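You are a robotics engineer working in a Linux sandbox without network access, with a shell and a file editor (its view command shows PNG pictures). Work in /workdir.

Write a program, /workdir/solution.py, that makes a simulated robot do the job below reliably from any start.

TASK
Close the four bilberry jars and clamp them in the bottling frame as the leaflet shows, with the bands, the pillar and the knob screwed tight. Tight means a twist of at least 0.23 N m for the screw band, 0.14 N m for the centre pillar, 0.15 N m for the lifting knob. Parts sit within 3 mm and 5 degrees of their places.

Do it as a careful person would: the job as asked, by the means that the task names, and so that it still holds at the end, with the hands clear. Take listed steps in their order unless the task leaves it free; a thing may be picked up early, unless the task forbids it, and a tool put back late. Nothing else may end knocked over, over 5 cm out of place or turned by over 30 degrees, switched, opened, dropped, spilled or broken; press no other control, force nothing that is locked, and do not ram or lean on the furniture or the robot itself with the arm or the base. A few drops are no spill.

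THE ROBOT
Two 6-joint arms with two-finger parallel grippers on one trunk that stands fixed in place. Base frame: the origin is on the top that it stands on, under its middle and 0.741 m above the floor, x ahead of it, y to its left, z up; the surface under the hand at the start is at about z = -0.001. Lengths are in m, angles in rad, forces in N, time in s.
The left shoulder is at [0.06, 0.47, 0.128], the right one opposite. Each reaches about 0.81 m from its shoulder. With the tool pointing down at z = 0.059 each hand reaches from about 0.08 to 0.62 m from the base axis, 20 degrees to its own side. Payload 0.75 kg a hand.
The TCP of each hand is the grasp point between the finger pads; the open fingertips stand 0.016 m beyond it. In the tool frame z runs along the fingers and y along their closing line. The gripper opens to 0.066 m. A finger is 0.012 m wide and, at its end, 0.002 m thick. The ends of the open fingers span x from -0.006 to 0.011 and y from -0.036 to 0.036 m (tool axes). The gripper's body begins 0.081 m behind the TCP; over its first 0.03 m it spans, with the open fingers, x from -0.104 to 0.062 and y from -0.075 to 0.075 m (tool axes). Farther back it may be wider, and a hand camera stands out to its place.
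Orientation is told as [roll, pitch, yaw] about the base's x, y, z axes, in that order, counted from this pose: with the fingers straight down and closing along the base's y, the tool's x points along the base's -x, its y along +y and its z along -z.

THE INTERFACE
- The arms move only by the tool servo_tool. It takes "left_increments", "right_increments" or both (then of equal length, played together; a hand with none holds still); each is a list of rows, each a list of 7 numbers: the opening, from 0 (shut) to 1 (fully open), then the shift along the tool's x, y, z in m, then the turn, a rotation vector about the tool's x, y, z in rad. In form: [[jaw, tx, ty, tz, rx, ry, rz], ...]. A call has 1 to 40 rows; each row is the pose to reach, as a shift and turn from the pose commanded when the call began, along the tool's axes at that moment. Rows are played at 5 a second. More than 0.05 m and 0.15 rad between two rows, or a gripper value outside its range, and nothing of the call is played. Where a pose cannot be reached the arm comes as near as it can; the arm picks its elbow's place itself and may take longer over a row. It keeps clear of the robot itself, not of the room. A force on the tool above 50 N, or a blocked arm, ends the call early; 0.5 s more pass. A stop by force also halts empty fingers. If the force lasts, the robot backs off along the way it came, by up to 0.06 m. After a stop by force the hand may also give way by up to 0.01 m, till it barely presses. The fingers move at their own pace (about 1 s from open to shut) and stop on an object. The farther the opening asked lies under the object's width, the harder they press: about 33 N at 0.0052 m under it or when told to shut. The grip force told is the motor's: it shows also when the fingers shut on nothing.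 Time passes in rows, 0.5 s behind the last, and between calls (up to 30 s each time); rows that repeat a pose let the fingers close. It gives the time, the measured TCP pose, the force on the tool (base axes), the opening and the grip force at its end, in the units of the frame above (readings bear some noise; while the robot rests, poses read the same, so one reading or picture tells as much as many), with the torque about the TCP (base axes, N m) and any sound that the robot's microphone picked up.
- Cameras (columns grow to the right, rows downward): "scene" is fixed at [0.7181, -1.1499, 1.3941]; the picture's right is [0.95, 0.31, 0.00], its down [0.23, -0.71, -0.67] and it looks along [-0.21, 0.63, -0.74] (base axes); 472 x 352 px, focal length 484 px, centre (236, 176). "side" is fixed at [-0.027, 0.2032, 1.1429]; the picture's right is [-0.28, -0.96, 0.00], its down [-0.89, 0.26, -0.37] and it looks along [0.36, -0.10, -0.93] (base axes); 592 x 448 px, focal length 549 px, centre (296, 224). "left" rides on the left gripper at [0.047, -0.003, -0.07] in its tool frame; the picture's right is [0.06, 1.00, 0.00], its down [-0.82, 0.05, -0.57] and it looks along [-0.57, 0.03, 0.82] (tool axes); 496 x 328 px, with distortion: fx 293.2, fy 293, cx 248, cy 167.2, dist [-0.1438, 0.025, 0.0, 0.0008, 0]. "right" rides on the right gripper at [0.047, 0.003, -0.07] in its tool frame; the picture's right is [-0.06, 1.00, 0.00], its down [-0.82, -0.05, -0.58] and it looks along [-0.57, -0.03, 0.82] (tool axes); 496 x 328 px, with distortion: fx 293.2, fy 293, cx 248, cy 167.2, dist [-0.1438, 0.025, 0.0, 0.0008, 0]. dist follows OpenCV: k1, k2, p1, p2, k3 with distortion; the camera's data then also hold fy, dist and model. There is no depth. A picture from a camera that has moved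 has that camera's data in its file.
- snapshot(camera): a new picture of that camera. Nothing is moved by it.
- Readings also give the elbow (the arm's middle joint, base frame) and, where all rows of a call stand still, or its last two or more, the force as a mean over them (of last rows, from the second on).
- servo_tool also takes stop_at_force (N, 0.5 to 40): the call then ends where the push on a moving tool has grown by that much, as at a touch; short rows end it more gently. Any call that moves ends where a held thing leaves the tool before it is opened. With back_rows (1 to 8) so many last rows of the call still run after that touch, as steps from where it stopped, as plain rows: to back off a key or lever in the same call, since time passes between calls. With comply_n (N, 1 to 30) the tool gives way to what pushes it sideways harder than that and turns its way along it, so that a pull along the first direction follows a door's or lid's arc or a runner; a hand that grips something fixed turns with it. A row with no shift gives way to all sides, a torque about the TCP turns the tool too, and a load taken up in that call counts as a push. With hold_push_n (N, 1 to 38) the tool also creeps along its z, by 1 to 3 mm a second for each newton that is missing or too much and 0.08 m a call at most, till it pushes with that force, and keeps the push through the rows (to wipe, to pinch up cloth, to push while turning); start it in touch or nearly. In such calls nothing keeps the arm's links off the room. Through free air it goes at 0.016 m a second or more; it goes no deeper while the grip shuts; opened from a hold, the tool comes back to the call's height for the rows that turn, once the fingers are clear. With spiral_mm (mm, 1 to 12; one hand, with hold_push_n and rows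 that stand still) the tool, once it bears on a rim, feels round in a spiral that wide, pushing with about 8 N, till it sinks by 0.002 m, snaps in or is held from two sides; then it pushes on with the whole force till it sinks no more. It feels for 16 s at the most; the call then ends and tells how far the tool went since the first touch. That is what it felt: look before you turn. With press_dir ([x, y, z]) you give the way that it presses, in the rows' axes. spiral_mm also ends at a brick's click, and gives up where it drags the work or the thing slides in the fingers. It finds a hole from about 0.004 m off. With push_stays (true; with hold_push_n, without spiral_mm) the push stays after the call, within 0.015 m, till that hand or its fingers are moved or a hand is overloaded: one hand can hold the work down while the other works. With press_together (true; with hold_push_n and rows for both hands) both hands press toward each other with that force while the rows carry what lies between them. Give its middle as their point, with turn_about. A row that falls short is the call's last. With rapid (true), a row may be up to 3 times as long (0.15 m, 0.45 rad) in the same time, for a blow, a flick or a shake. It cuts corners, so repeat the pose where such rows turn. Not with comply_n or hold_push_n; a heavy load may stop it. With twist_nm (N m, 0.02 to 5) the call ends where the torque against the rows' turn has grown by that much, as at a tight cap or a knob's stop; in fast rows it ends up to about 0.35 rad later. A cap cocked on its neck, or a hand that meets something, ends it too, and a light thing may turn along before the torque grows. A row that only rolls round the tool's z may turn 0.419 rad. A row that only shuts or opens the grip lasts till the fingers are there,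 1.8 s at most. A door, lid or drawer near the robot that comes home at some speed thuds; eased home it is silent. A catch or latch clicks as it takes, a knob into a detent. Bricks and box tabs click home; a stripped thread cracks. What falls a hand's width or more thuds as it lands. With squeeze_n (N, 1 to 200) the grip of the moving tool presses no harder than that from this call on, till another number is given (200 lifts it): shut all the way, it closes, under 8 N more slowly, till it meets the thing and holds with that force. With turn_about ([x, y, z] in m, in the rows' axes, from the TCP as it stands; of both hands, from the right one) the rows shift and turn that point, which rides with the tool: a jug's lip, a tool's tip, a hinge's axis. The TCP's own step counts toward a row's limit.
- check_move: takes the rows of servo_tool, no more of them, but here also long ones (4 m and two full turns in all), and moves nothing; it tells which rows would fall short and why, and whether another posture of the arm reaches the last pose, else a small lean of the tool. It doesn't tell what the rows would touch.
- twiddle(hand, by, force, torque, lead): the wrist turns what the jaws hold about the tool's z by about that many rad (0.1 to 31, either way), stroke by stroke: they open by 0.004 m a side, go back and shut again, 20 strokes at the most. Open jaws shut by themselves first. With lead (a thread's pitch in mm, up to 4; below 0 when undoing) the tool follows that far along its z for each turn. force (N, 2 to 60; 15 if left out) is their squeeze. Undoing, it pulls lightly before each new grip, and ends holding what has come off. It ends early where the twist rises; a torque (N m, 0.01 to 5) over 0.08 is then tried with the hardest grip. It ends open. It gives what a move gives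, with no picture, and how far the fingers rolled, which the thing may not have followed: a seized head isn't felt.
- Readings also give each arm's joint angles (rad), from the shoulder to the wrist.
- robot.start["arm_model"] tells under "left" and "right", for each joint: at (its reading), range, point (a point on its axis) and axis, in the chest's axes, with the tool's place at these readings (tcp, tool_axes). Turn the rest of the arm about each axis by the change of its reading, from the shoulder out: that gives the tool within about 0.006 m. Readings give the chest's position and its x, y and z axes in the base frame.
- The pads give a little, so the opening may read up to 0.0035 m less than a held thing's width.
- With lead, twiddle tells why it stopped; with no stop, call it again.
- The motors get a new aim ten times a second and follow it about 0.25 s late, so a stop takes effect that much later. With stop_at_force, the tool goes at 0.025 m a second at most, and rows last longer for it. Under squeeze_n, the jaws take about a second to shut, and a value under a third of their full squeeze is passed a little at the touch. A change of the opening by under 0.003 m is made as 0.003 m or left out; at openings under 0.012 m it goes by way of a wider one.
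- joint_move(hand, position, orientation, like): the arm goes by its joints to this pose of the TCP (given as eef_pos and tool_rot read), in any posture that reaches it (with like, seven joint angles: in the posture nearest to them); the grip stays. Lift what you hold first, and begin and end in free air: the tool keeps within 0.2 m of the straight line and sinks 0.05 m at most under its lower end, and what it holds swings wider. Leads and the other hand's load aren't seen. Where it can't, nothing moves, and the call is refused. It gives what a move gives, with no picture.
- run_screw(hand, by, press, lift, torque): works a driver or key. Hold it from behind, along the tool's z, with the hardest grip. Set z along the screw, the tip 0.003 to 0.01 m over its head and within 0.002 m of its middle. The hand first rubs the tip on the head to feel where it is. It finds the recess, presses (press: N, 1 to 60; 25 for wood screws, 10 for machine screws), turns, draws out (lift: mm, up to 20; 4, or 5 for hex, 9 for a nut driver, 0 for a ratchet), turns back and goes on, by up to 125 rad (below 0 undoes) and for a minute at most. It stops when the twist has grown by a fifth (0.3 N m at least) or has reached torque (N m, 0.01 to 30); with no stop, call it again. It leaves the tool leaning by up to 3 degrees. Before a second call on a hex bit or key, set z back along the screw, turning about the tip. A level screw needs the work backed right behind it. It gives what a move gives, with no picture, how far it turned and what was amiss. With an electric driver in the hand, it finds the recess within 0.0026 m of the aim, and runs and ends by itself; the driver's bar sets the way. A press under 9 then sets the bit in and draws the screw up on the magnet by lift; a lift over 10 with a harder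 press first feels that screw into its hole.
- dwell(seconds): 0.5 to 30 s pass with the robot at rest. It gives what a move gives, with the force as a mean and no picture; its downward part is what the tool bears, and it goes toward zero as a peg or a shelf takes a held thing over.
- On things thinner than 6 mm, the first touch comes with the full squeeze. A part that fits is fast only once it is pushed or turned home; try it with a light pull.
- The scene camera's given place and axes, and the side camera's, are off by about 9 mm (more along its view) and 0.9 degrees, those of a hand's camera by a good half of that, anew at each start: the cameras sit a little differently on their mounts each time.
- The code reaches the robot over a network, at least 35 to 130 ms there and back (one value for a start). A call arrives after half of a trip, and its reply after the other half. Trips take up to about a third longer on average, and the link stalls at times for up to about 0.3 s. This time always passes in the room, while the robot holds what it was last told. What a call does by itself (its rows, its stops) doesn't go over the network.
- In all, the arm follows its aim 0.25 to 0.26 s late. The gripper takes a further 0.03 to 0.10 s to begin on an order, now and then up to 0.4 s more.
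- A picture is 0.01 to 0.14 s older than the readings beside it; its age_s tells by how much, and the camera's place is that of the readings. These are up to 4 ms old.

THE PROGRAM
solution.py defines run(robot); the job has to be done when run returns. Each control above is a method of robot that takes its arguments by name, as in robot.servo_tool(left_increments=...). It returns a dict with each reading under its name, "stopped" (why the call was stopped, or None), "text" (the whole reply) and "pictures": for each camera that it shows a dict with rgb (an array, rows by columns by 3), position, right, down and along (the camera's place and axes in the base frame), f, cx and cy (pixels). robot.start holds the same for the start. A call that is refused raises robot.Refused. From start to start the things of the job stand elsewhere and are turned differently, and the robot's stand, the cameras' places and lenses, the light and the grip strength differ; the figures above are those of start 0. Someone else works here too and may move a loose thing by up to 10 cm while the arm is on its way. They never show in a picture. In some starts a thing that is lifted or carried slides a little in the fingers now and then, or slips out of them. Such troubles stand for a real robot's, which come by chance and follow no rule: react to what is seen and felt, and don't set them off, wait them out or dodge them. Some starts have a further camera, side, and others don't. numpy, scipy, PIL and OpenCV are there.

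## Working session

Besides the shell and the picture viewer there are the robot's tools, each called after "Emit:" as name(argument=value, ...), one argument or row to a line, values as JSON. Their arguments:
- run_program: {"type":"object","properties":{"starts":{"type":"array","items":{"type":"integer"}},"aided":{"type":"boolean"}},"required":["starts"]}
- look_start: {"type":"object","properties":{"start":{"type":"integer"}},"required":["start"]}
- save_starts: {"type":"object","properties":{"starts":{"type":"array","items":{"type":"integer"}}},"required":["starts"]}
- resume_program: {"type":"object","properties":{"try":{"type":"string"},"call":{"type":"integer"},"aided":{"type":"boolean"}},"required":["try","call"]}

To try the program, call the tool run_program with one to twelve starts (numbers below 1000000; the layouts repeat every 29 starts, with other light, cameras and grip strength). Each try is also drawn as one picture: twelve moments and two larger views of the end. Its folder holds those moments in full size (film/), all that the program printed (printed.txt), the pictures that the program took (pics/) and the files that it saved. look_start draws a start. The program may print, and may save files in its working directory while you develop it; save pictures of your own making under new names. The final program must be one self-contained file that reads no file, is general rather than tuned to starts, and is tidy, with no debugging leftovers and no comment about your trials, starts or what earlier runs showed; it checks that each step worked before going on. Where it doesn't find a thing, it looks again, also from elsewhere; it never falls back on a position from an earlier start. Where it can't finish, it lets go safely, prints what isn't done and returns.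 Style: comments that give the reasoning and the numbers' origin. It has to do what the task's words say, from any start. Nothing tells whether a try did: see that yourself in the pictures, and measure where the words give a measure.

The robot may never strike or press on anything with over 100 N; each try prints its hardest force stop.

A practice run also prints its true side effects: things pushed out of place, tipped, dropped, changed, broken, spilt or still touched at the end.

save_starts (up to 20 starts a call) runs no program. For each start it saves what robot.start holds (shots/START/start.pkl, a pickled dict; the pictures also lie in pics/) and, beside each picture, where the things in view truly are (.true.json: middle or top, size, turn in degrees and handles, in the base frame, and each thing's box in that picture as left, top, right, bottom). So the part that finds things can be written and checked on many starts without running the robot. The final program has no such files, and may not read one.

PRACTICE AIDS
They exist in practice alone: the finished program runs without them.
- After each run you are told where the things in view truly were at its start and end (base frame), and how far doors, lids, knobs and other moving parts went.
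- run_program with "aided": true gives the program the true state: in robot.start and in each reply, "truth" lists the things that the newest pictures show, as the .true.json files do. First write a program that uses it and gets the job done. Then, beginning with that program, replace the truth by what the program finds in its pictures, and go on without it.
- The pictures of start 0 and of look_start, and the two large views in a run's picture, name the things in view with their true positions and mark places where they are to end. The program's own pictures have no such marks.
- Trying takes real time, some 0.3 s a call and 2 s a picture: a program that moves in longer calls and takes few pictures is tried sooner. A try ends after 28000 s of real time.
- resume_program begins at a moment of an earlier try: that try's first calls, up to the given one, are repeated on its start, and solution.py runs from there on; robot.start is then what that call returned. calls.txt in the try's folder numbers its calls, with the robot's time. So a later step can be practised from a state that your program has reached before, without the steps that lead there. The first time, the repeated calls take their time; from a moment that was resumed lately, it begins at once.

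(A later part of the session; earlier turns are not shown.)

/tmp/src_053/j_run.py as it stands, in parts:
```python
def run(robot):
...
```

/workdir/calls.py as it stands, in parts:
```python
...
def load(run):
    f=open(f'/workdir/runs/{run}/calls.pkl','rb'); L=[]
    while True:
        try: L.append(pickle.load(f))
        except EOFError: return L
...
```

View /workdir/runs/054_start1044/film.png

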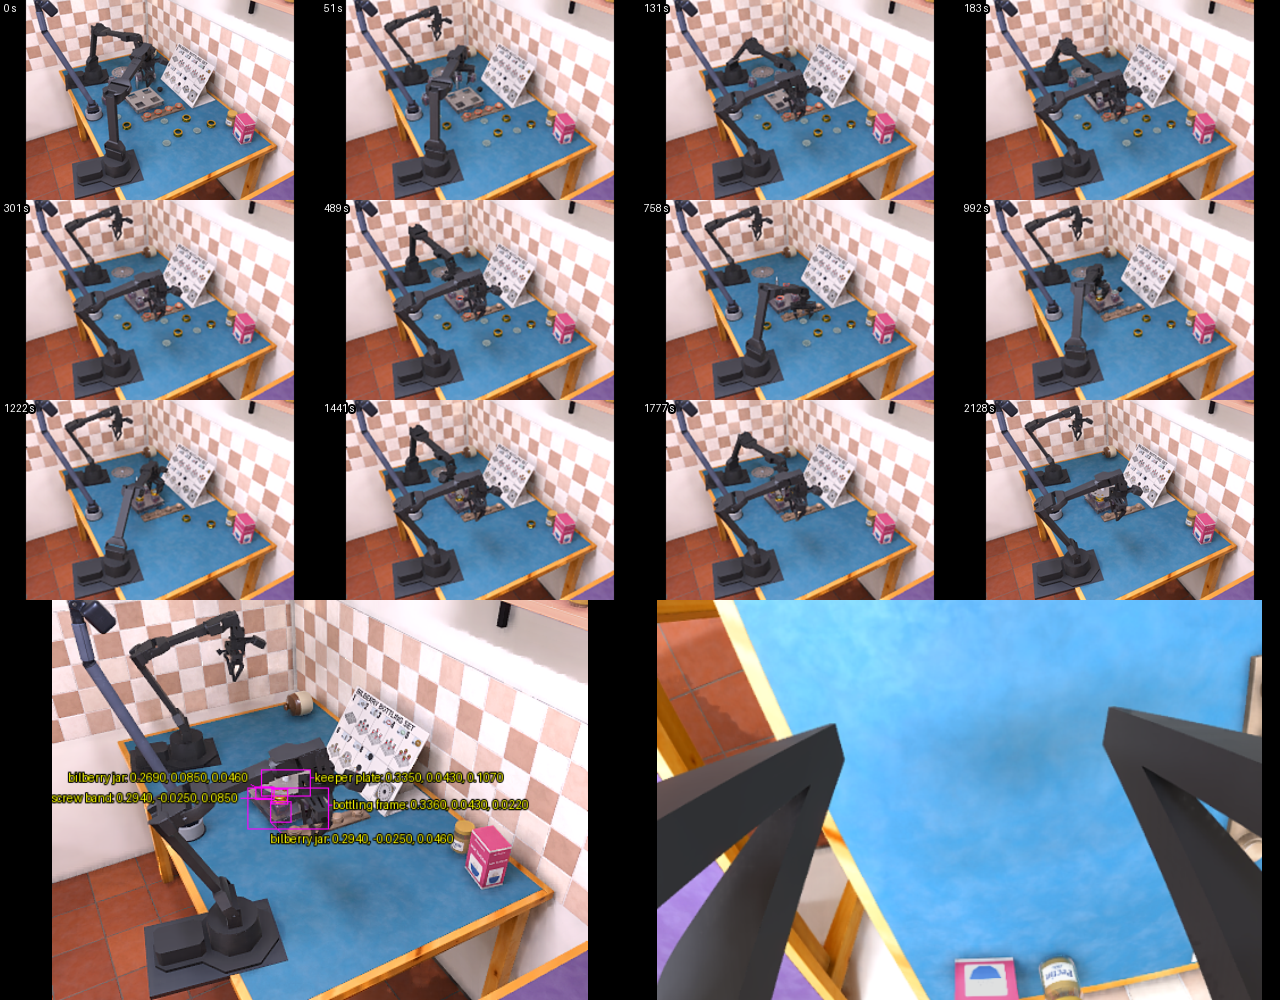

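```bash
cd /workdir && sed -n 235,480p solution.py
```

```text
        self.read(robot.start)
        self.command = self.read_pose
        self.command_known = False
        picture = robot.start["pictures"][name]
        tcp, axes = self.read_pose
        camera = np.column_stack([picture[axis] for axis in ("right", "down", "along")])
        self.told_mount = axes.T @ (picture["position"] - tcp), rotation(rotation_vector(axes.T @ camera))

    def read(self, reply):
        def value(key):
            return np.array(reply[f"{self.name}_{key}"])

        self.read_pose = value("eef_pos"), Rotation.from_euler("xyz", value("tool_rot")).as_matrix() @ DOWN
        self.angles = self.links.angles(value("joint angles"))
        self.force, self.moment = value("wrist_force"), value("moment")
        self.width, self.pinch = float(value("gripper_width")), float(value("grasp_force"))

    def true_pose(self, angles, read_pose):
        """The pose reading is finer than the angles, so it is corrected, not replaced."""
        (ideal, real), (ideal_axes, real_axes) = self.links.pose([angles, angles + self.errors[:6]])
        shoulder, tilt = self.links.shoulder, rotation(self.errors[9:12])
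        return (shoulder + self.errors[6:9] + tilt @ (read_pose[0] + real - ideal - shoulder),
                tilt @ real_axes @ ideal_axes.T @ read_pose[1])

    @property
    def tcp(self):
        return self.true_pose(self.angles, self.read_pose)[0]

    @property
    def axes(self):
        return self.true_pose(self.angles, self.read_pose)[1]

    @property
    def tool(self):
        return Thing(None, self.tcp, self.axes)

    def mount(self):
        """The camera's place and axes in the tool frame."""
        return self.told_mount[0] + self.errors[12:15], rotation(self.errors[15:]) @ self.told_mount[1]

    def bearing_to(self, point):
        return bearing(point[:2] - self.links.shoulder[:2])

    def angles_for(self, tcp, axes):
        """The readings at which the tool truly has this pose."""
        shoulder, tilt = self.links.shoulder, rotation(self.errors[9:12])
        return self.links.solve(shoulder + (tcp - shoulder - self.errors[6:9]) @ tilt, tilt.T @ axes) - self.errors[:6]

    def reaches(self, tcp, axes):
        """Whether poses lie inside the joints' ranges, with elbow and wrist not quite straight and
        the axes of forearm and hand 5 cm from the trunk."""
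        angles = self.angles_for(tcp, axes)
        inside = ((angles > self.links.low + 0.05) & (angles < self.links.high - 0.05)).all(-1)
        elbow, wrist = self.links.chain(angles)[:2]
        clear = gap_to_trunk(np.array([*np.linspace(elbow, wrist, 6), (wrist + tcp) / 2])).min(0) > 0.05
        return inside & clear & (angles[..., 2] + min(self.errors[2], 0) > 0.15) & (angles[..., 4] > 0.3)

    def within_reach(self, tcp, axes, elbow=0.3):
        """The place drawn toward the shoulder, as far as it takes to keep the elbow this bent."""
        upper, fore, hand = self.links.lengths
        wrist = tcp - hand * axes[..., 2] - self.links.shoulder - self.errors[6:9]
        most = np.sqrt(upper**2 + fore**2 + 2 * upper * fore * np.cos(elbow) - wrist[..., 2] ** 2)
        return tcp - unit(wrist * [1, 1, 0]) * np.maximum(norm(wrist[..., :2]) - most, 0)[..., None]

    def polar_pose(self, inward, radius, height, lean=0.0, turn=0.0):
        """A pose told from the shoulder; its angles count toward the other arm."""
        angle = -self.side * inward
        place = self.links.shoulder * [1, 1, 0] + [radius * np.cos(angle), radius * np.sin(angle), height]
        return place, tool_axes(angle - self.side * turn, lean)

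    def play(self, poses, turn=0.145, **options):
        """Commands raw poses, in rows as short as the robot asks. Returns why it stopped early, or None."""
        poses = [pose for pair in itertools.pairwise([self.command, *poses]) for pose in between(*pair, 0.048, turn)]
        if self.squeeze:
            options["squeeze_n"] = self.squeeze
        for first in range(0, len(poses), 40):
            part = poses[first:first + 40]
            place, axes = self.command
            rows = [[float(np.clip(self.opening / OPEN, 0, 1)), *(axes.T @ (p - place)).tolist(),
                     *rotation_vector(axes.T @ a).tolist()] for p, a in part]
            reply = self.robot.servo_tool(**{f"{self.name}_increments": rows}, **options)
            self.read(reply)
            stopped = reply["stopped"] or ("out of reach" if "out of reach" in reply["text"] else None)
            if stopped:
                # After a stop the robot commands about the pose that it has reached.
                self.command, self.command_known = self.read_pose, False
                return stopped
            self.command = part[-1]
        return None

    def follow(self, path, free=True, extra=0.0, **options):
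        """Goes through joint readings, each commanded ahead by its lag and by `extra`."""
        begin = before = self.angles
        poses, command = [], self.links.solve(*self.command)
        for angles in path:
            self.way = np.clip(self.way + (angles - before) / 0.001, -1, 1)
            before, last = angles, command
            command = angles + self.lag.expected(self.links.levers(angles), self.way) + extra
            command[2] = max(command[2], 0.08)  # a straight elbow could flip over
            # A nearly straight elbow makes the torque of a brisk move read as a large force.
            pace = [0.08, 0.15 * np.sin(np.clip(min(command[2], last[2]), 0.2, 1.5))]
            steps = np.linspace(last, command, int((abs(command - last)[1:3] / pace).max()) + 2)
            poses += [self.links.pose(step) for step in steps[1:]]
        stopped = self.play(poses + poses[-1:], **options)
        if free and not stopped:
            self.lag.learn(self.links.levers(self.angles), self.way, command - self.angles, self.angles - begin)
        return stopped

    def nudge(self, changes, **options):
        """Moves the joints by small changes. Whatever lag or push they have now is kept."""
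        lag = self.links.solve(*self.command) - self.angles
        extra = lag - self.lag.expected(self.links.levers(self.angles), self.way)
        return self.follow(self.angles + changes, False, extra, **options)

    def motion_at(self, point):
        """How each joint shifts a point of the tool (given in the tool frame) and turns it."""
        return carried(self.axes @ point) @ self.links.jacobian(self.angles + self.errors[:6])

    def creep(self, point, aim, axes, tilt=0.05):
        """A short, exact move, which brings a point of the tool to `aim`.

        If it can be helped, no joint with much friction turns back, for that would miss by a
        millimetre or two; the wrist makes up for it, and may `tilt` the tool that much.
        """
        weights = np.array([1, 1, 0.5] + [MM / tilt] * 3)
        miss = np.concatenate([aim - self.tool.at(point), rotation_vector(axes @ self.axes.T)])
        sticky, free = np.array([0, 1, 1, 0, 1, 0]) * self.way, np.array([1e-6, 1, 1, 1, 1, 1])
        onward = lsq_linear(weights[:, None] * self.motion_at(point), weights * miss,
                            (-free * (sticky <= 0), free * (sticky >= 0)), "bvls", 1e-14)
        change = onward.x if norm(onward.fun) < MM else np.linalg.solve(self.motion_at(point), miss)
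        rows = int(norm(miss[:3]) / 0.004) + 1
        return self.nudge(np.arange(1, rows + 1)[:, None] / rows * change)

    @property
    def burden(self):
        """The torque with which the shoulder presses the tool down, beyond its friction of 1.3 N m.
        The readings are the joints' torques, told as a force and a moment at the wrist."""
        wrist, axes = self.links.chain(self.angles)[1::3]
        return max(-axes[1] @ (np.cross(wrist - self.links.shoulder, self.force) + self.moment) - 1.3, 0)

    def poise(self, changes=np.zeros((1, 6)), sinking=False):
        """Commands small changes of the joints, counted from the middle of friction's band, where
        a joint neither pushes nor creeps. A `sinking` shoulder's count from the band's lower end,
        and it goes on pressing with up to 1 N m."""
        levers, way, command = self.links.levers(self.angles), SHOULDER * sinking, self.links.solve(*self.command)
        rest = np.where((self.way != 0) | changes.any(0), self.angles + self.lag.expected(levers, 0), command)
        rest[1] = (command + self.lag.expected(levers, way) - self.lag.expected(levers, self.way))[1]
        rest[1] -= max(self.burden - sinking, 0) / STIFFNESS
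        self.way = way
        return self.play([self.links.pose(rest + change) for change in [*changes, changes[-1]]])

    def sway(self, point, offsets, sinking=False):
        """Moves a point of the tool through level offsets from where it is, by the wrist alone.
        Returns by how much the wrist's joints fell short."""
        wrist = offsets * [1, 1, 0] @ np.linalg.inv(self.motion_at(point)[[0, 1, 5], 3:]).T
        expected = self.angles[3:] + wrist[-1]
        self.poise(np.pad(wrist, [(0, 0), (3, 0)]), sinking)
        return expected - self.angles[3:]

    def stir(self, point, aim, radius, rows, sinking=False):
        """Lets a point of the tool spiral in on `aim`, which shakes the wrist free of its friction."""
        spiral = np.linspace(radius, 0, rows)[:, None] * about_z(np.arange(rows) * 0.6 * np.pi)[..., 0]
        return self.sway(point, aim - self.tool.at(point) + spiral, sinking)

    def centre(self, point, aim, within=0.0005):
        """Brings a point of the tool to where `lower` will take it on to `aim`.

        The joints stick and slip in steps of some 1.5 mm, but a spiral from twice that ends
        within about 0.5 mm; a worse one is done again.
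        """
        for attempt in range(8):
            here, descent = self.tool.at(point), self.motion_at(point)[:3, 1]
            start = aim + descent * (here - aim)[2] / descent[2]
            if norm(start - here) < within * (1 + attempt / 8):
                break
            self.lag.state[3:, 0] += 0.3 * self.stir(point, start, 0.0028, 8)

    def lower(self, point, height, beyond=0.0):
        """Lowers a point of the tool to a height and gently `beyond` it, or till it bears on something.

        The shoulder alone moves. The other joints rest in their friction, so the way is exact.
        """
        lever = -self.motion_at(point)[2, 1]
        for _ in range(12):
            above = self.tool.at(point)[2] - height
            if above + beyond < 0.0012 or self.burden > 2 * lever:
                break
            step = np.clip(above, min(beyond, 0.0025), 0.009)
            self.poise(np.linspace(0, step / lever, int(step / 0.003) + 2)[:, None] * SHOULDER, True)

    @property
    def twist(self):
        """The torque with which the wrist screws in, its own friction included."""
        return -self.moment @ self.read_pose[1][:, 2]

    def roll(self, by, step, lead=0.0, **options):
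        """Rolls the wrist by `step` a row; the shoulder follows a thread down by `lead` a turn."""
        way = ROLL - SHOULDER * lead / (2 * np.pi) / self.links.jacobian(self.angles)[2, 1]
        command, angles = self.links.solve(*self.command), np.linspace(0, by, int(abs(by) / step) + 2)
        return self.play([self.links.pose(command + angle * way) for angle in [*angles[1:], by]], 0.41, **options)

    def go(self, poses, **options):
        return self.follow([self.angles_for(*pose) for pose in poses], **options)

    def line(self, tcp, axes, step=0.02, **options):
        """Goes straight to a pose, by `step` in each fifth of a second."""
        return self.go(between((self.tcp, self.axes), (tcp, axes), step, 0.13), **options)

    def arc(self, start, end):
        """The way between two poses round the shoulder, on which no joint passes its end."""
        places, axes = (np.array(pair) for pair in zip(start, end))
        angles, offsets = self.angles_for(places, axes), places - self.links.shoulder
        polar = np.column_stack([bearing(offsets), norm(offsets[:, :2]), offsets[:, 2]])
        yaws = angles[:, 0] - angles[:, 5]
        tilts = about_z(-yaws) @ axes
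        tilting = rotation_vector(tilts[1] @ tilts[0].T)
        length = norm((polar[1] - polar[0]) * [polar[:, 1].max(), 1, 1])
        count = int(max(length / 0.035, (abs(yaws[1] - yaws[0]) + norm(tilting)) / 0.13)) + 1
        poses = []
        for share in np.arange(1, count + 1) / count:
            angle, radius, height = polar[0] + share * (polar[1] - polar[0])
            place = self.links.shoulder + [radius * np.cos(angle), radius * np.sin(angle), height]
            poses.append((place, about_z(yaws[0] + share * (yaws[1] - yaws[0])) @ rotation(share * tilting) @ tilts[0]))
        return poses

    def fix_command(self):
        """Rows count from the commanded pose, which no reading tells; a joint move sets it."""
        place, axes = self.links.pose(self.angles + self.lag.expected(self.links.levers(self.angles), 0))
        try:
            reply = self.robot.joint_move(hand=self.name, position=place.tolist(),
                                          orientation=Rotation.from_matrix(axes @ DOWN).as_euler("xyz").tolist())
        except self.robot.Refused:
            self.lag.loosen(0.005)
            return
        self.read(reply)
        self.way, self.command_known = np.zeros(6), not reply["stopped"]
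        self.command = (place, axes) if self.command_known else self.read_pose

    def set_fingers(self, opening, squeeze=None):
        self.opening, self.squeeze = opening, squeeze or self.squeeze
        self.play([self.command] * 2)


def between(start, end, step, turn):
    """Evenly spaced poses after `start` up to `end`, no farther apart than step and turn."""
    shift, turning = end[0] - start[0], rotation_vector(start[1].T @ end[1])
```

```bash
cd /workdir && sed -n 1680,2110p solution.py
```

```text
    for attempt in range(12):  # the tries spread from the middle like a sunflower's seeds
        offset = 0.0008 * np.sqrt(attempt) * about_z(2.4 * attempt)[:, 0]
        if abs(excess := set_down(arm, axes, Thing(KNOB, home + offset), fit)) < 0.002:
            return excess
    return np.inf


def let_go(arm):
    """Opens the fingers a little, draws them up clear and backs off to where the camera sees the part."""
    grip, arm.held = arm.grip, None
    arm.poise()
    arm.set_fingers(OPEN if grip is CRADLE else min(arm.width + (0.012 if grip.y else 0.008), OPEN))
    clear = arm.tcp + (grip.touch + grip.beyond + 0.012) * UP
    arm.line(arm.within_reach(clear, arm.axes), arm.axes, 0.012)
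    arm.grip, arm.opening = None, OPEN
    back = clear + 0.015 * UP - 0.025 * ahead_of(arm.axes) + grip.y * arm.axes[:, 1]
    arm.line(arm.within_reach(back, arm.axes), arm.axes)


def tighten(arm, torque):
    """Turns on in small steps with the hardest grip, well past a torque or till the pads slip.
    Returns the most that the part has borne for certain."""
    arm.set_fingers(0, 200)
    goal, end, most = 1.4 * torque + WRIST_FRICTION, arm.angles[5] + 0.25, 0.0
    for _ in range(25):
        # The wrist gives by about a tenth of a rad for each N m.
        stopped = arm.roll(np.clip(0.1 * (goal + 0.02 - arm.twist), 0.008, 0.03), 0.01)
        most = max(most, arm.twist)
        if stopped or most > goal or arm.angles[5] > end:
            break
    return most - WRIST_FRICTION


def grip_anew(arm, axes, top, first_roll):
    """Opens, rolls the wrist back and shuts again on a part that stands on its thread."""
    grip, point = arm.grip, np.array([0, 0, TIP - arm.grip.beyond])
    # The grip has drawn the hand onto the part's axis, so that is where it stays.
    middle = np.array([*arm.tool.at(point)[:2], top - grip.touch])
    for _ in range(3):
        arm.poise()
        arm.set_fingers(min(grip.width + 0.012, OPEN))
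        if not arm.command_known:
            arm.fix_command()
        if norm((middle - arm.tool.at(point)) * [1, 1, 0.6]) > 0.0025 or norm(arm.axes[:, 2] - axes[:, 2]) > 0.03:
            arm.creep(point, middle, rotation(np.cross(arm.axes[:, 2], axes[:, 2])) @ arm.axes, 0.01)
            arm.centre(point, middle, MM)
        # Sixths of a turn bring the pads back on the pillar's flats.
        arm.roll(-np.pi / 3 * max((arm.angles[5] - first_roll) // (np.pi / 3), 0), 0.4)
        arm.lower(point, middle[2])
        arm.set_fingers(0, grip.squeeze)
        if abs(arm.width - grip.width) < 0.004:
            return True
        middle[2] -= 0.002
    return False


def screw(arm, axes, seat, rolls):
    """Screws down the part that the hand has set on its thread, stroke by stroke between two
    rolls of the wrist. It has to come tight at the thread's end, neither before nor never."""
    fit, held, turned = FITS[seat.shape], arm.held, 0.0
    whole = 2 * np.pi * fit.thread / fit.pitch
    arm.held = None  # whatever happens now, it must not be carried off
    for _ in range(80):
        begin = arm.angles[5]
        arm.poise(sinking=True)
        stopped = arm.roll(max(rolls[1] - begin, 0), 0.1, fit.pitch, twist_nm=0.12)
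        if stopped and turned + arm.angles[5] - begin < 0.6 * whole:
            # It binds early, as when cocked; turned back a little, it finds its thread.
            arm.roll(max(rolls[0] - arm.angles[5], -0.8), 0.1, fit.pitch)
            stopped = None
        twist = tighten(arm, fit.torque) if stopped else 0
        turned += arm.angles[5] - begin
        if twist > 1.1 * fit.torque:
            print(f"The {seat.shape.name} is tight: {twist:.2f} N m after {turned / (2 * np.pi):.1f} turns.")
            return
        if turned > 2 * whole + 4 * np.pi:
            arm.held = held
            raise Trouble(f"the {seat.shape.name} does not take its thread")
        if not grip_anew(arm, axes, seat.top[2] + fit.thread * max(1 - turned / whole, 0), rolls[0]):
            break
    raise Stuck(f"the {seat.shape.name} could not be screwed home")


# ----------------------------------------------------------------------------------------
# The job
# ----------------------------------------------------------------------------------------

# Poses as Arm.polar_pose takes them. The first looks sweep the table; the last five go round
# the frame with the wrist turned ever farther, which tells the joints' offsets apart.
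PARKED = (0.0, 0.2, 0.3, -0.1)
SWEEP = [(inward, 0.2, 0.3, -0.15) for inward in (-0.7, -0.2, 0.3, 0.8, 1.3, 1.85)]
ROUND = [(1.15, 0.38, 0.26, 0, 1.0), (1.0, 0.42, 0.26, 0, 0.2), (0.9, 0.42, 0.26, 0.1, -0.6),
         (0.9, 0.42, 0.26, 0, -1.4), (1.0, 0.42, 0.24, -0.1, -2.3)]


class Job:
    def __init__(self, robot):
        self.robot = robot
        self.arms = [Arm(robot, "left"), Arm(robot, "right")]
        self.scene = Scene(self.arms)
        self.busy = self.arms[1]  # the arm that is not parked
        self.frame_lost = False

    def look(self, arm):
        return View(arm, self.robot.snapshot(camera=arm.name)["pictures"][arm.name])

    def check_hold(self, arm):
        """Fingers that have lost a part either meet or do not press."""
        if arm.held and arm.grip is not CRADLE and (arm.width < 0.0015 or arm.pinch < 3):
            part, arm.held = arm.tool.outside(arm.held), None
            raise self.scene.lose(part, "slipped out of the fingers")

    def travel(self, arm, tcp, axes):
        """A long way. Only one arm is ever over the work; the other is parked first."""
        if self.busy not in (arm, None):
            self.park()
        self.busy, caution = arm, {}
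        # Not every stop has a cause: a soft ring counts as having left the tool whenever it yields.
        for _ in range(4):
            if not arm.command_known and arm.tcp[2] > 0.05:
                arm.fix_command()
            mapped = self.scene.room is not None
            way = route(self.scene, arm, tcp, axes) if mapped else arm.arc((arm.tcp, arm.axes), (tcp, axes))
            stopped = arm.go(way, **caution)
            self.check_hold(arm)
            if not stopped:
                return
            if norm(arm.tcp - arm.within_reach(tcp, axes)) < 0.015:
                arm.fix_command()
                return
            if "force" in stopped:
                caution = {"stop_at_force": GENTLY}
            if "robot's body" in stopped and gap_to_trunk(arm.tcp) < 0.15:
                arm.line(arm.tcp + [0, np.copysign(0.02, arm.tcp[1]), 0], arm.axes)
        raise Trouble(f"the {arm.name} arm did not get through: {stopped}")

    def park(self):
        if self.busy:
            self.travel(self.busy, *self.busy.polar_pose(*PARKED))
            self.busy.command_known = False  # a stop of the other arm resets this one's command too
        self.busy = None

    def tour(self, arm, poses):
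        views = []
        for pose in poses:
            self.travel(arm, *pose)
            views.append(self.look(arm))
        arm.table_tint = arm.table_tint or table_tint(views)
        return views

    def sweep(self, arm):
        return self.tour(arm, [arm.polar_pose(*pose) for pose in SWEEP + ROUND])

    def look_round(self, place):
        """Views of a place and of some 15 cm round it, from three sides."""
        arm, turns = min(self.arms, key=lambda arm: norm(place - arm.links.shoulder)), np.linspace(-2.4, 2.4, 17)
        axes = tool_axes(arm.bearing_to(place) + turns)
        tcp = cruising(self.scene, arm, place * [1, 1, 0] - 0.11 * ahead_of(axes), axes)
        costs = crowding(self.scene, tcp, axes) + 100 * ~arm.reaches(tcp, axes) + turns**2 / 2
        chosen = []
        for _ in range(3):
            chosen.append(costs.argmin())
            costs += 5 * (abs(turns - turns[chosen[-1]]) < 0.8)
        return self.tour(arm, [(tcp[k], axes[k]) for k in sorted(chosen)])

    def survey(self):
        views = []
        for arm in self.arms:
            own = self.sweep(arm)
            if not self.scene.calibrate(own):
                raise Stuck("the bottling frame was not found")
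            views += own
        self.scene.adjust(views)
        self.scene.take_stock(views)
        if closer := [view for shape in PARTS for view in self.follow_hints(shape)]:
            self.scene.map_room(views + closer)

    def search(self, shape):
        """Looks for missing parts: closely at the likely places, then over the whole table anew."""
        scene = self.scene
        for anew in (False, True):
            if anew and scene.missing(shape):
                scene.find(shape, [view for arm in self.arms for view in self.sweep(arm)])
            self.follow_hints(shape)

    def follow_hints(self, shape):
        views = []
        for place in self.scene.hints[shape][:4]:
            if self.scene.missing(shape):
                views += self.look_round(place)
                self.scene.find(shape, views[-3:])
        self.scene.hints[shape] = []
        return views

    def find_frame(self):
        """Looks for the frame from three sides, in case that it has been moved."""
        found = [self.scene.follow_frame(view) or self.scene.follow_frame(view, shift=0.04)
                 for view in self.look_round(self.scene.frame.top)]
        self.frame_lost = not any(found)

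    def locate(self, arm, part, axes, shift, turn):
        """Measures a loose part anew, and returns the tool's axes, squared with its flats if it has any."""
        seen = sight_loose(self.look(arm), part, shift, turn, self.scene.tall([part]))
        if not is_there(seen):
            raise self.scene.lose(part, "is not where it was")
        change = rotation_vector(seen.thing.axes @ part.axes.T)
        part.become(seen.thing)
        if norm(change) > 0.15:
            raise Trouble(f"the {part.shape.name} needs another grip")
        return about_z(change[2]) @ axes

    def take(self, part, leg):
        scene, arm, grip, axes = self.scene, leg.arm, leg.grip, leg.take
        self.travel(arm, first_look(scene, part, grip, axes), axes)
        axes = self.locate(arm, part, axes, 0.005, 0.2)
        arm.grip, arm.opening = grip, grip.gape
        scene.barred.append(Thing(None, part.top, axes))  # till the hand has come down unhindered
        approach(arm, grip_place(part, grip, axes) + (grip.touch + grip.beyond + 0.012) * UP, axes)
        axes = self.locate(arm, part, axes, 0.002, 0.05)
        aim, axes = close_on(scene, arm, part, axes)
        if arm.tool.at(PADS)[2] < aim[2] + 0.007:
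            scene.barred.pop()
        scene.loose.remove(part)
        # A ring's wall reads 2.3 to 4.9 mm; more means that a jar's lip is in the grip too.
        least, most = (0.002, 0.005) if grip.y else (grip.width - 0.003, grip.width + 0.003)
        if not least < arm.width < most or (grip is CRADLE and arm.pinch > 5):
            scene.enter(part)
            raise Trouble(f"the fingers did not close properly on the {part.shape.name}")
        top = aim + axes @ [grip.x - PADS[0], 0, -grip.beyond] + grip.touch * UP
        yaw = yaw_of(part.axes) + wrap(yaw_of(arm.axes) + np.pi / 2 - yaw_of(part.axes), np.pi)
        arm.held = arm.tool.inside(Thing(part.shape, top, about_z(yaw)))
        arm.held.top[1] = grip.y
        scene.hints[part.shape.kind].append(part.top)
        # The first rows are short, so that a ring slides gently off its peg.
        rises = np.array([1, 3, 6, 9, 12, 18, 26, 36, 50]) * MM
        arm.go([(arm.within_reach(arm.tcp + rise * UP, axes), arm.axes) for rise in rises])
        self.check_hold(arm)
        if abs(arm.width - grip.width) > 0.004:
            arm.lower(PADS, aim[2])
            arm.held = None
            raise scene.lose(part, "slid in the fingers")

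    def sight_held(self, view):
        """Measures how the part sits in the fingers; it may have slid or swung about their closing line."""
        arm, part = view.arm, view.arm.tool.outside(view.arm.held)
        swing = 0.01 if part.shape is KNOB else 0.04  # its few, soft edges cannot tell a lean
        spread = np.array([0.002, 0.0005, 0.002, 0.005, swing, 0.005])
        if part.shape in (RING, DISC):  # too low for the pads to keep them level
            spread = np.array([0.002, 0.0005, 0.003, 0.08, 0.12, 0])
        slide = np.eye(6)[2] * arm.grip.touch / 4
        seen = Sighting(view, part, spread, axes=view.tool)
        slid = Sighting(view, part.moved(-slide), 3 * spread + slide / 2, axes=view.tool)
        seen = slid if slid.support > seen.support + 0.08 else seen
        if not is_there(seen, 0.42 if part.shape is KNOB else 0.55):
            raise Trouble(f"the {part.shape.name} does not show in the fingers")
        arm.held = arm.tool.inside(seen.thing)
        return seen.thing

    def sight_stack(self, view, stack, others=()):
        """Measures the frame and the uppermost part of a stack anew."""
        scene = self.scene
        found = scene.follow_frame(view, others)
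        if found is False:
            found = bool(scene.follow_frame(view, others, 0.008))
        if len(stack) > 1:
            guess = scene.seat(stack, stack[-1].shape)
            guess.shape = MOUTH if guess.shape is JAR else guess.shape
            seen = Sighting(view, guess, standing(MM), others)
            if seen.support > 0.5 and seen.seen > 0.5:
                if not found:
                    shift = (seen.thing.top - guess.top) * [1, 1, 0]
                    scene.move_frame(Thing(FRAME, scene.frame.top + shift, scene.frame.axes))
                stack[-1].become(seen.thing)
                return
        if found is False:
            self.frame_lost = True
            raise Trouble("the bottling frame is not where it was")

    def lay(self, leg):
        """Lays the held part on the table and returns it."""
        arm, spot = leg.arm, leg.target
        if spot.shape is not arm.held.shape:
            arm.held = arm.held.outside(Thing(spot.shape, *arm.held.shape.standing))
        self.travel(arm, spot.top - leg.put @ arm.held.top + 0.04 * UP, leg.put)
        set_down(arm, leg.put, spot, Fit())
        spot.axes = about_z(yaw_of(arm.axes @ arm.held.axes))
        self.scene.loose.append(spot)
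        if arm.grip is CRADLE:
            self.shed_ring(arm, spot)
        let_go(arm)
        return spot

    def shed_ring(self, arm, ring):
        """A cradled ring may stay wedged on one finger, 1 cm up; a light squeeze springs it free."""
        arm.poise()
        for squeeze in (0.04, 0.037, 0.034, 0.03):
            arm.set_fingers(OPEN)
            seen = Sighting(self.look(arm), ring, [0.005, 0.005, 0.005, 0.02, 0.02, 0])
            if seen.support > 0.5 and seen.thing.top[2] < ring.top[2] + 0.005:
                ring.top[:2] = seen.thing.top[:2]
                return
            arm.set_fingers(squeeze)

    def put(self, leg, stack):
        """Sets the held part on its stack, screws it tight if it has a thread, and checks it."""
        scene, arm, shape = self.scene, leg.arm, leg.target.shape
        self.travel(arm, lookout(scene, leg.target, leg.grip, leg.put), leg.put)
        view = self.look(arm)
        part = self.sight_held(view)
        if shape is not PLATE:
            self.sight_stack(view, stack, [part] * (shape is not RING))
        seat, fit = scene.seat(stack, shape), FITS[shape]
        if shape in (DISC, BAND):  # should it have to come off again, what lies under it may come along
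            scene.doubted.append(stack[-1])
        excess = (set_on_stud if shape is KNOB else set_down)(arm, leg.put, seat, fit)
        self.check_hold(arm)
        if 0.005 < excess < fit.entry - 0.005:  # it may just have slid in the fingers since it was measured
            excess -= arm.tool.at(arm.held.foot)[2]
            excess += self.sight_held(self.look(arm)).foot[2]
        if excess > 0.005:
            raise Trouble(f"the {shape.name} does not go in")
        if fit.thread:
            screw(arm, leg.put, seat, stroke_range(scene, arm, stack, leg.put))
        if shape is PILLAR:
            seat.axes = about_z(yaw_of(arm.axes) + np.pi / 2)
        let_go(arm)
        # A part that came tight at its thread's end is home; the others are looked at.
        stack.append(seat if fit.thread else self.inspect(arm, stack, shape))

    def inspect(self, arm, stack, shape):
        """Returns the part on its seat if it shows there, home and level; in doubt it looks twice."""
        scene, sightings, errors = self.scene, [], []
        for second in (False, True):
            if second:
                arm.line(arm.within_reach(arm.tcp + 0.02 * UP - 0.04 * ahead_of(arm.axes), arm.axes), arm.axes)
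            view = self.look(arm)
            scene.follow_frame(view, [scene.seat(stack, shape)])
            seat = scene.seat(stack, shape)
            seen = sight_seated(view, seat, scene.tall(stack))
            if is_there(seen):
                sightings.append(seen)
                errors.append((seen.thing.top - seat.top, seen.thing.axes[:, 2]))
                off, normal = np.mean(errors, 0)
                # A disc that leans on its soft ring by up to 7 degrees is pressed level by the band.
                if norm(normal[:2]) < (0.12 if shape is DISC else 0.052) and norm(off[:2]) < 0.005 and off[2] < 0.003:
                    return seat
        if not sightings:
            raise scene.lose(seat, "is not on its seat")
        scene.loose.append(max(sightings, key=lambda seen: seen.support).thing)
        raise Trouble(f"the {shape.name} sits askew")

    def review(self):
        """Inspects the doubted parts once more, unless something lies on them."""
        scene = self.scene
        for stack in scene.stacks:
            if (part := stack[-1]) in scene.doubted and all(other.gap(part.top) > 0 for other in scene.loose):
                leg = best_leg(scene, self.arms, part, GRIPS[part.shape], part)
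                self.travel(leg.arm, first_look(scene, part, leg.grip, leg.put), leg.put)
                stack.pop()
                stack.append(self.inspect(leg.arm, stack, part.shape))

    def fit(self, part, stack):
        """Brings one part onto its stack, by way of a handier place if need be."""
        scene, seat = self.scene, self.scene.seat(stack, part.shape.kind)
        if hindrance := clearing(scene, self.arms, part):
            self.take(*hindrance)
            self.lay(hindrance[1])
        for _ in range(2 if part.shape is seat.shape else 4):
            if not (leg := detour(scene, self.arms, part, seat)):
                break
            self.take(part, leg)
            part = self.lay(leg)
            self.review()
        leg = best_leg(scene, self.arms, part, GRIPS[part.shape], seat)
        if leg.cost == np.inf:
            raise Trouble(f"the {part.shape.name} or its place is out of reach")
        if part.shape is PLATE:  # in the hand it hides the frame, so that is measured now
            self.travel(leg.arm, lookout(scene, seat, leg.grip, leg.put), leg.put)
            self.sight_stack(self.look(leg.arm), stack)
        self.take(part, leg)
        self.put(leg, stack)

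    def free_hand(self):
        """Lays on the table what a hand still carries, or else just opens it and draws it back."""
        arm = self.busy
        try:
            if arm and arm.held:
                self.scene.lose(self.lay(way_to_table(self.scene, arm)), "was laid down")
        except Trouble:
            if arm.held:  # the way is barred, so it is set down where it is
                part = arm.tool.outside(arm.held)
                arm.line(arm.tcp - (part.foot[2] - self.scene.table) * UP, arm.axes, 0.005, stop_at_force=GENTLY)
                self.scene.lose(part, "was set down")
        if arm and arm.grip:
            let_go(arm)

    def assemble(self):
        """Fits the parts kind by kind. After a trouble it starts over from what it then sees."""
        scene, troubles = self.scene, dict.fromkeys(PARTS, 0)
        while shape := next(filter(scene.waiting, PARTS), None):
            try:
                if self.frame_lost:
                    self.find_frame()
                if scene.hints[shape] or not scene.lying(shape):
                    self.search(shape)
                self.review()
                if scene.lying(shape):
                    self.fit(*next_pair(scene, self.arms, shape))
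                elif scene.waiting(shape):
                    raise Stuck(f"a {shape.name} was not found")
            except Trouble as trouble:
                troubles[shape] += 1
                if troubles[shape] > 15:
                    raise
                print(f"Trying again, because {trouble}.")
                self.free_hand()


def run(robot):
    job = Job(robot)
    try:
        job.survey()
        job.assemble()
    except Exception as failure:  # whatever it is, the hands still have to let go
        lacking = [f"{len(stacks)} x {shape.name}" for shape in PARTS if (stacks := job.scene.waiting(shape))]
        print(f"Not done: {failure}. Still to be fitted: {', '.join(lacking)}.")
    try:
        job.free_hand()
        job.park()
    except (Trouble, robot.Refused) as failure:
        print(f"The hands are not clear: {failure}.")
```

```bash
cd /workdir && cat > /tmp/jm.py <<'EOF'
import sys,glob,json,re,os
d=sys.argv[1]
calls=[l.split() for l in open(d+'/calls.txt')]
pics={}
for f in glob.glob(d+'/pics/*.json'):
    if 'true' in f: continue
    m=re.match(r'(\d+)_(\w+)\.json',os.path.basename(f))
    if m: pics[int(m[1])]=(m[2],json.load(open(f)))
prev=0;run=[]
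for c in calls:
    n=int(c[0]);t=float(c[1])
    if c[3]=='servo_tool': run.append(f"{t-prev:.1f}")
    else:
        extra=''
        if n in pics:
            p=pics[n][1]; extra=pics[n][0]+' '+str([round(v,3) for v in p.get('position',[])])
        print('   ',len(run),'servo:',' '.join(run[-5:]),'->',n,t,c[3].upper() if c[3]=='joint_move' else c[3],extra); run=[]
    prev=t
EOF
python3 /tmp/jm.py runs/054_start1051 | grep -B1 -A1 JOINT
```

```text
    0 servo:  -> 1 0.8 JOINT_MOVE 
    1 servo: 2.2 -> 3 3.7 JOINT_MOVE 
    1 servo: 6.2 -> 5 9.9 snapshot 
--
    1 servo: 2.2 -> 25 30.6 snapshot 
    1 servo: 4.5 -> 27 35.9 JOINT_MOVE 
    1 servo: 1.9 -> 29 37.9 snapshot left [0.279, 0.078, 0.315]
--
    1 servo: 2.2 -> 49 58.4 snapshot 
    1 servo: 30.8 -> 51 90.0 JOINT_MOVE right [0.266, -0.16, 0.329]
    1 servo: 5.6 -> 53 95.6 snapshot right [0.269, -0.152, 0.322]
    1 servo: 4.4 -> 55 100.1 snapshot right [0.281, -0.115, 0.33]
    14 servo: 1.4 0.9 1.4 2.5 1.5 -> 70 126.0 JOINT_MOVE 
    1 servo: 1.8 -> 72 128.6 JOINT_MOVE 
    1 servo: 17.5 -> 74 146.2 snapshot 
    20 servo: 1.2 0.9 1.2 1.7 1.4 -> 95 184.7 snapshot 
    1 servo: 7.3 -> 97 192.8 JOINT_MOVE 
    1 servo: 6.8 -> 99 199.6 snapshot 
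--
    15 servo: 1.1 1.0 2.0 1.7 1.2 -> 125 244.1 snapshot 
    1 servo: 5.9 -> 127 250.8 JOINT_MOVE 
    1 servo: 3.7 -> 129 254.6 snapshot 
--
    15 servo: 1.2 1.0 1.2 1.8 1.1 -> 185 350.6 snapshot 
    1 servo: 13.5 -> 187 364.9 JOINT_MOVE left [0.035, 0.298, 0.207]
    1 servo: 4.6 -> 189 369.5 snapshot left [0.065, 0.27, 0.178]
--
    20 servo: 1.6 1.6 1.1 1.0 1.3 -> 372 700.6 snapshot 
    5 servo: 1.0 0.9 1.4 1.4 7.9 -> 378 714.0 JOINT_MOVE 
    1 servo: 5.0 -> 380 719.0 snapshot 
--
    14 servo: 1.8 0.9 1.2 1.1 1.2 -> 406 760.6 snapshot 
    1 servo: 6.7 -> 408 768.1 JOINT_MOVE 
    1 servo: 2.9 -> 410 771.1 snapshot 
--
    10 servo: 1.4 0.9 1.2 1.2 1.1 -> 483 892.0 snapshot right [0.479, -0.369, 0.105]
    1 servo: 7.0 -> 485 899.9 JOINT_MOVE 
    1 servo: 7.0 -> 487 907.0 snapshot 
--
    11 servo: 1.2 0.9 1.2 1.1 1.2 -> 525 966.4 snapshot 
    1 servo: 6.4 -> 527 973.6 JOINT_MOVE 
    1 servo: 3.3 -> 529 977.0 snapshot 
--
    7 servo: 1.4 1.0 1.5 2.6 4.4 -> 539 995.1 snapshot 
    35 servo: 1.0 0.9 1.0 1.4 1.1 -> 575 1077.7 JOINT_MOVE 
    1 servo: 6.6 -> 577 1084.3 snapshot 
--
    9 servo: 1.2 0.9 1.6 2.5 4.8 -> 589 1106.2 snapshot 
    39 servo: 1.0 0.9 1.0 1.4 1.1 -> 629 1191.2 JOINT_MOVE 
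    1 servo: 6.3 -> 631 1197.6 snapshot 
--
    7 servo: 1.6 0.9 1.6 2.6 4.9 -> 641 1216.3 snapshot 
    34 servo: 1.1 1.0 1.4 1.3 1.4 -> 676 1300.1 JOINT_MOVE 
    1 servo: 5.2 -> 678 1305.3 snapshot 
    1 servo: 4.2 -> 680 1309.6 snapshot 
    23 servo: 1.1 1.2 1.3 1.2 6.5 -> 704 1354.5 JOINT_MOVE 
    1 servo: 6.0 -> 706 1360.5 snapshot 
--
    8 servo: 1.2 0.9 1.6 2.6 5.1 -> 717 1381.2 snapshot 
    37 servo: 0.9 1.0 1.1 1.4 1.4 -> 755 1463.7 JOINT_MOVE 
    1 servo: 4.0 -> 757 1467.7 snapshot 
--
    8 servo: 1.2 0.9 1.6 2.5 5.2 -> 768 1487.1 snapshot 
    52 servo: 0.9 1.0 1.2 1.3 1.2 -> 821 1599.4 JOINT_MOVE 
    1 servo: 5.9 -> 823 1605.4 snapshot 
--
    1 servo: 3.2 -> 855 1676.3 snapshot 
    19 servo: 1.0 1.1 1.4 1.1 6.9 -> 875 1715.0 JOINT_MOVE 
    1 servo: 5.6 -> 877 1720.6 snapshot 
--
    8 servo: 1.2 1.0 1.9 2.6 3.8 -> 888 1739.5 snapshot 
    85 servo: 0.9 1.0 1.2 1.1 1.2 -> 974 1930.3 JOINT_MOVE 
```

```bash
cd /workdir && python3 /tmp/jm.py runs/053_start1036 | grep -B1 -A1 JOINT; grep -il "force on the tool\|force stop" runs/04*/printed.txt runs/05*/printed.txt | head -30
```

```text
    0 servo:  -> 1 0.8 JOINT_MOVE 
    1 servo: 3.5 -> 3 5.1 JOINT_MOVE 
    1 servo: 4.8 -> 5 10.0 snapshot 
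--
    1 servo: 2.2 -> 25 31.2 snapshot left [0.271, 0.153, 0.323]
    1 servo: 4.9 -> 27 36.9 JOINT_MOVE left [0.282, 0.117, 0.33]
    1 servo: 2.0 -> 29 38.9 snapshot 
--
    1 servo: 2.2 -> 49 59.8 snapshot right [0.238, -0.165, 0.33]
    1 servo: 29.5 -> 51 90.2 JOINT_MOVE 
    1 servo: 4.0 -> 53 94.3 snapshot 
--
    12 servo: 1.7 1.0 1.2 1.2 1.1 -> 387 699.6 snapshot 
    1 servo: 11.8 -> 389 712.2 JOINT_MOVE 
    1 servo: 7.8 -> 391 720.0 snapshot 
--
    18 servo: 1.4 1.2 1.1 1.0 1.2 -> 412 752.9 snapshot 
    5 servo: 1.1 0.9 1.4 1.7 8.2 -> 418 767.0 JOINT_MOVE 
    1 servo: 5.6 -> 420 772.7 snapshot left [0.173, 0.255, 0.198]
--
    13 servo: 1.2 1.0 1.1 1.2 1.2 -> 531 968.6 snapshot left [0.054, 0.272, 0.092]
    0 servo:  -> 532 970.0 JOINT_MOVE 
    1 servo: 4.0 -> 534 974.8 JOINT_MOVE 
    1 servo: 5.4 -> 536 980.2 snapshot 
--
    1 servo: 3.1 -> 587 1081.1 snapshot 
    17 servo: 1.0 1.2 1.2 1.2 6.0 -> 605 1115.6 JOINT_MOVE 
    1 servo: 6.3 -> 607 1122.0 snapshot 
--
    7 servo: 1.4 1.0 1.5 2.6 8.6 -> 646 1201.7 snapshot 
    37 servo: 1.3 1.0 1.1 1.4 1.2 -> 684 1302.7 JOINT_MOVE 
    1 servo: 7.4 -> 686 1310.8 JOINT_MOVE 
    1 servo: 5.0 -> 688 1315.9 snapshot 
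    1 servo: 3.0 -> 690 1319.0 snapshot left [0.166, 0.288, 0.193]
    17 servo: 1.0 1.2 1.4 1.1 6.4 -> 708 1353.9 JOINT_MOVE 
    1 servo: 6.6 -> 710 1360.6 snapshot 
--
    7 servo: 1.6 0.9 1.6 2.6 6.4 -> 720 1381.6 snapshot 
    32 servo: 1.4 1.0 1.2 1.4 1.1 -> 753 1466.4 JOINT_MOVE 
    1 servo: 7.0 -> 755 1474.2 JOINT_MOVE 
    1 servo: 4.4 -> 757 1478.7 snapshot 
    1 servo: 3.0 -> 759 1481.8 snapshot 
    16 servo: 1.2 1.2 1.3 1.2 6.2 -> 776 1515.4 JOINT_MOVE 
    1 servo: 6.4 -> 778 1521.8 snapshot 
--
    9 servo: 1.2 0.9 1.4 2.6 6.7 -> 790 1546.2 snapshot 
    35 servo: 1.1 1.0 1.2 1.3 1.2 -> 826 1640.8 JOINT_MOVE 
    1 servo: 7.8 -> 828 1649.4 JOINT_MOVE 
    1 servo: 4.1 -> 830 1653.6 snapshot 
    1 servo: 3.1 -> 832 1656.7 snapshot 
    15 servo: 1.0 1.1 1.4 1.2 6.2 -> 848 1689.2 JOINT_MOVE 
    1 servo: 6.4 -> 850 1695.7 snapshot 
--
    8 servo: 1.5 1.0 1.6 2.6 5.8 -> 861 1718.1 snapshot 
    36 servo: 1.6 0.9 1.2 1.4 1.2 -> 898 1804.0 JOINT_MOVE 
    1 servo: 7.3 -> 900 1811.4 snapshot 
--
    7 servo: 1.5 1.0 1.6 2.6 5.6 -> 910 1829.9 snapshot 
    46 servo: 1.1 1.0 1.2 1.4 1.1 -> 957 1939.8 JOINT_MOVE 
    1 servo: 3.4 -> 959 1943.2 snapshot 
--
    13 servo: 1.2 1.0 1.6 1.4 1.2 -> 985 1987.9 snapshot 
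    1 servo: 14.7 -> 987 2003.4 JOINT_MOVE 
    1 servo: 4.4 -> 989 2007.9 snapshot 
    1 servo: 3.0 -> 991 2011.0 snapshot 
    16 servo: 0.9 1.2 1.4 1.1 6.2 -> 1008 2045.6 JOINT_MOVE 
    1 servo: 6.4 -> 1010 2052.1 snapshot 
--
    7 servo: 1.3 1.0 2.0 2.6 7.1 -> 1020 2072.9 snapshot 
    71 servo: 1.0 0.9 1.0 1.2 1.2 -> 1092 2256.9 JOINT_MOVE 
```

```bash
cd /workdir && cp solution.py /tmp/solution_final.py && md5sum solution.py && cat > solution.py <<'EOF'
def run(robot):
    print(robot.start["stopped"])
    print(robot.start["text"])
    for c in ("scene", "left", "right"):
        robot.snapshot(camera=c)
EOF
```

```text
fe7bdd4529d399371cb05a22f8e19ac4  solution.py
```

Emit:
resume_program(
  try="054_start1051",
  call=69,
)

```text
start 1051: the program ran to its end; ended at 125 s after 3 calls; force stops 1, the hardest at 50 N; side effects: bottling jar2 is still touched; picture: runs/055_start1051/film.png
truly, at the start (base frame, m): bottling frame middle [0.321, -0.019, 0.022], turned -82.0 degrees; bilberry jar middle [0.1, 0.241, 0.039], turned 43.0 degrees; sealing ring middle [0.296, -0.191, 0.025], turned -78.0 degrees; glass disc middle [0.427, -0.424, 0.005], turned -169.0 degrees; bilberry jar middle [0.132, 0.073, 0.039], turned 168.0 degrees; sealing ring middle [0.368, -0.175, 0.025], turned -78.0 degrees; glass disc middle [0.526, -0.36, 0.005], turned -5.0 degrees; bilberry jar middle [0.489, 0.014, 0.039], turned 20.0 degrees; sealing ring middle [0.441, -0.159, 0.025], turned -78.0 degrees; glass disc middle [0.117, -0.098, 0.005], turned 155.0 degrees; bilberry jar middle [0.33, 0.216, 0.039], turned -51.0 degrees; sealing ring middle [0.513, -0.144, 0.025], turned -78.0 degrees; glass disc middle [0.507, -0.276, 0.005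], turned -94.0 degrees; keeper plate middle [0.326, 0.395, 0.01], turned 91.0 degrees; screw band middle [0.396, -0.28, 0.009], turned -77.0 degrees; screw band middle [0.152, -0.211, 0.009], turned -89.0 degrees
truly, at the end (base frame, m): bottling frame middle [0.321, -0.019, 0.022], turned -82.0 degrees; bilberry jar middle [0.1, 0.241, 0.039], turned 43.0 degrees; sealing ring middle [0.296, -0.191, 0.025], turned -78.0 degrees; glass disc middle [0.427, -0.424, 0.005], turned -169.0 degrees; bilberry jar middle [0.132, 0.073, 0.039], turned 168.0 degrees; sealing ring middle [0.368, -0.175, 0.025], turned -78.0 degrees; glass disc middle [0.526, -0.36, 0.005], turned -5.0 degrees; bilberry jar middle [0.471, 0.034, 0.052], turned 20.0 degrees; sealing ring middle [0.441, -0.159, 0.025], turned -78.0 degrees; glass disc middle [0.117, -0.098, 0.005], turned 155.0 degrees; bilberry jar middle [0.33, 0.216, 0.039], turned -51.0 degrees; sealing ring middle [0.513, -0.144, 0.025], turned -78.0 degrees; glass disc middle [0.507, -0.276, 0.005], turned -94.0 degrees; keeper plate middle [0.326, 0.395, 0.01], turned 91.0 degrees; screw band middle [0.396, -0.28, 0.009], turned -77.0 degrees; screw band middle [0.152, -0.211, 0.009], turned -89.0 degrees
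stopped in row 5 (left hand): the force on the tool passed its limit at 50 N (the readings are from after the stop); the commanded pose is now the measured one
time: 125.2
left_eef_pos: [0.4694, 0.0315, 0.0681]
left_tool_rot: [-0.033, -0.18, -1.243]
left_wrist_force: [-4.7, 3.7, -4.1]
left_moment: [0.16, 0.14, 0.02]
left_gripper_width: 0.0522
left_grasp_force: 32.7
left_joint angles: [0.784, 0.892, 0.0, 0.7, 0.11, 1.407, -0.473]
left_elbow: [0.2522, 0.279, 0.27]
right_eef_pos: [0.2598, -0.4706, 0.2997]
right_tool_rot: [0.021, 0.098, -0.019]
right_wrist_force: [0.5, -0.2, 1.7]
right_moment: [0.07, 0.14, 0.01]
right_gripper_width: 0.0659
right_grasp_force: 0.0
right_joint angles: [-0.023, -0.433, 0.0, 1.758, 0.023, 1.916, 0.002]
right_elbow: [-0.012, -0.468, 0.425]
left joints allow a turn about the tool's z of: [2.443, -3.491]
chest position: [0.0, -0.0001, 0.1279]
chest axes: [[1.0, 0.0, -0.0001], [0.0, 1.0, 0.0], [0.0001, 0.0, 1.0]]
stops so far: 1, the hardest at 50 N
stopped in row 5 (left hand): the force on the tool passed its limit at 50 N (the readings are from after the stop); the commanded pose is now the measured one
```

Emit:
resume_program(
  try="054_start1051",
  call=71,
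)

```text
start 1051: the program ran to its end; ended at 128 s after 3 calls; force stops 1, the hardest at 50 N; side effects: bottling jar2 is still touched; picture: runs/056_start1051/film.png
truly, at the start (base frame, m): bottling frame middle [0.321, -0.019, 0.022], turned -82.0 degrees; bilberry jar middle [0.1, 0.241, 0.039], turned 43.0 degrees; sealing ring middle [0.296, -0.191, 0.025], turned -78.0 degrees; glass disc middle [0.427, -0.424, 0.005], turned -169.0 degrees; bilberry jar middle [0.132, 0.073, 0.039], turned 168.0 degrees; sealing ring middle [0.368, -0.175, 0.025], turned -78.0 degrees; glass disc middle [0.526, -0.36, 0.005], turned -5.0 degrees; bilberry jar middle [0.489, 0.014, 0.039], turned 20.0 degrees; sealing ring middle [0.441, -0.159, 0.025], turned -78.0 degrees; glass disc middle [0.117, -0.098, 0.005], turned 155.0 degrees; bilberry jar middle [0.33, 0.216, 0.039], turned -51.0 degrees; sealing ring middle [0.513, -0.144, 0.025], turned -78.0 degrees; glass disc middle [0.507, -0.276, 0.005], turned -94.0 degrees; keeper plate middle [0.326, 0.395, 0.01], turned 91.0 degrees; screw band middle [0.396, -0.28, 0.009], turned -77.0 degrees; screw band middle [0.152, -0.211, 0.009], turned -89.0 degrees
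truly, at the end (base frame, m): bottling frame middle [0.321, -0.019, 0.022], turned -82.0 degrees; bilberry jar middle [0.1, 0.241, 0.039], turned 43.0 degrees; sealing ring middle [0.296, -0.191, 0.025], turned -78.0 degrees; glass disc middle [0.427, -0.424, 0.005], turned -169.0 degrees; bilberry jar middle [0.132, 0.073, 0.039], turned 168.0 degrees; sealing ring middle [0.368, -0.175, 0.025], turned -78.0 degrees; glass disc middle [0.526, -0.36, 0.005], turned -5.0 degrees; bilberry jar middle [0.464, 0.042, 0.045], turned 20.0 degrees; sealing ring middle [0.441, -0.159, 0.025], turned -78.0 degrees; glass disc middle [0.117, -0.098, 0.005], turned 155.0 degrees; bilberry jar middle [0.33, 0.216, 0.039], turned -51.0 degrees; sealing ring middle [0.513, -0.144, 0.025], turned -78.0 degrees; glass disc middle [0.507, -0.276, 0.005], turned -94.0 degrees; keeper plate middle [0.326, 0.395, 0.01], turned 91.0 degrees; screw band middle [0.396, -0.28, 0.009], turned -77.0 degrees; screw band middle [0.152, -0.211, 0.009], turned -89.0 degrees
stopped in row 2 (left hand): the force on the tool changed by as much as was asked; the commanded pose now lies on the row's line, as far along as the tool got
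time: 127.8
left_eef_pos: [0.4632, 0.0388, 0.0613]
left_tool_rot: [-0.049, -0.142, -1.239]
left_wrist_force: [-14.3, 13.3, -7.0]
left_moment: [-0.14, -0.23, 0.05]
left_gripper_width: 0.0522
left_grasp_force: 32.7
left_joint angles: [0.784, 0.881, 0.0, 0.737, 0.108, 1.419, -0.471]
left_elbow: [0.2512, 0.28, 0.273]
right_eef_pos: [0.2598, -0.4706, 0.2996]
right_tool_rot: [0.021, 0.098, -0.019]
right_wrist_force: [0.5, -0.2, 1.6]
right_moment: [0.07, 0.14, 0.01]
right_gripper_width: 0.0659
right_grasp_force: 0.0
right_joint angles: [-0.023, -0.433, 0.0, 1.758, 0.023, 1.916, 0.002]
right_elbow: [-0.012, -0.468, 0.425]
left joints allow a turn about the tool's z of: [2.443, -3.491]
chest position: [0.0, -0.0001, 0.1279]
chest axes: [[1.0, 0.0, -0.0001], [0.0, 1.0, 0.0], [0.0001, 0.0, 1.0]]
stops so far: 1, the hardest at 50 N
stopped in row 2 (left hand): the force on the tool changed by as much as was asked; the commanded pose now lies on the row's line, as far along as the tool got
```

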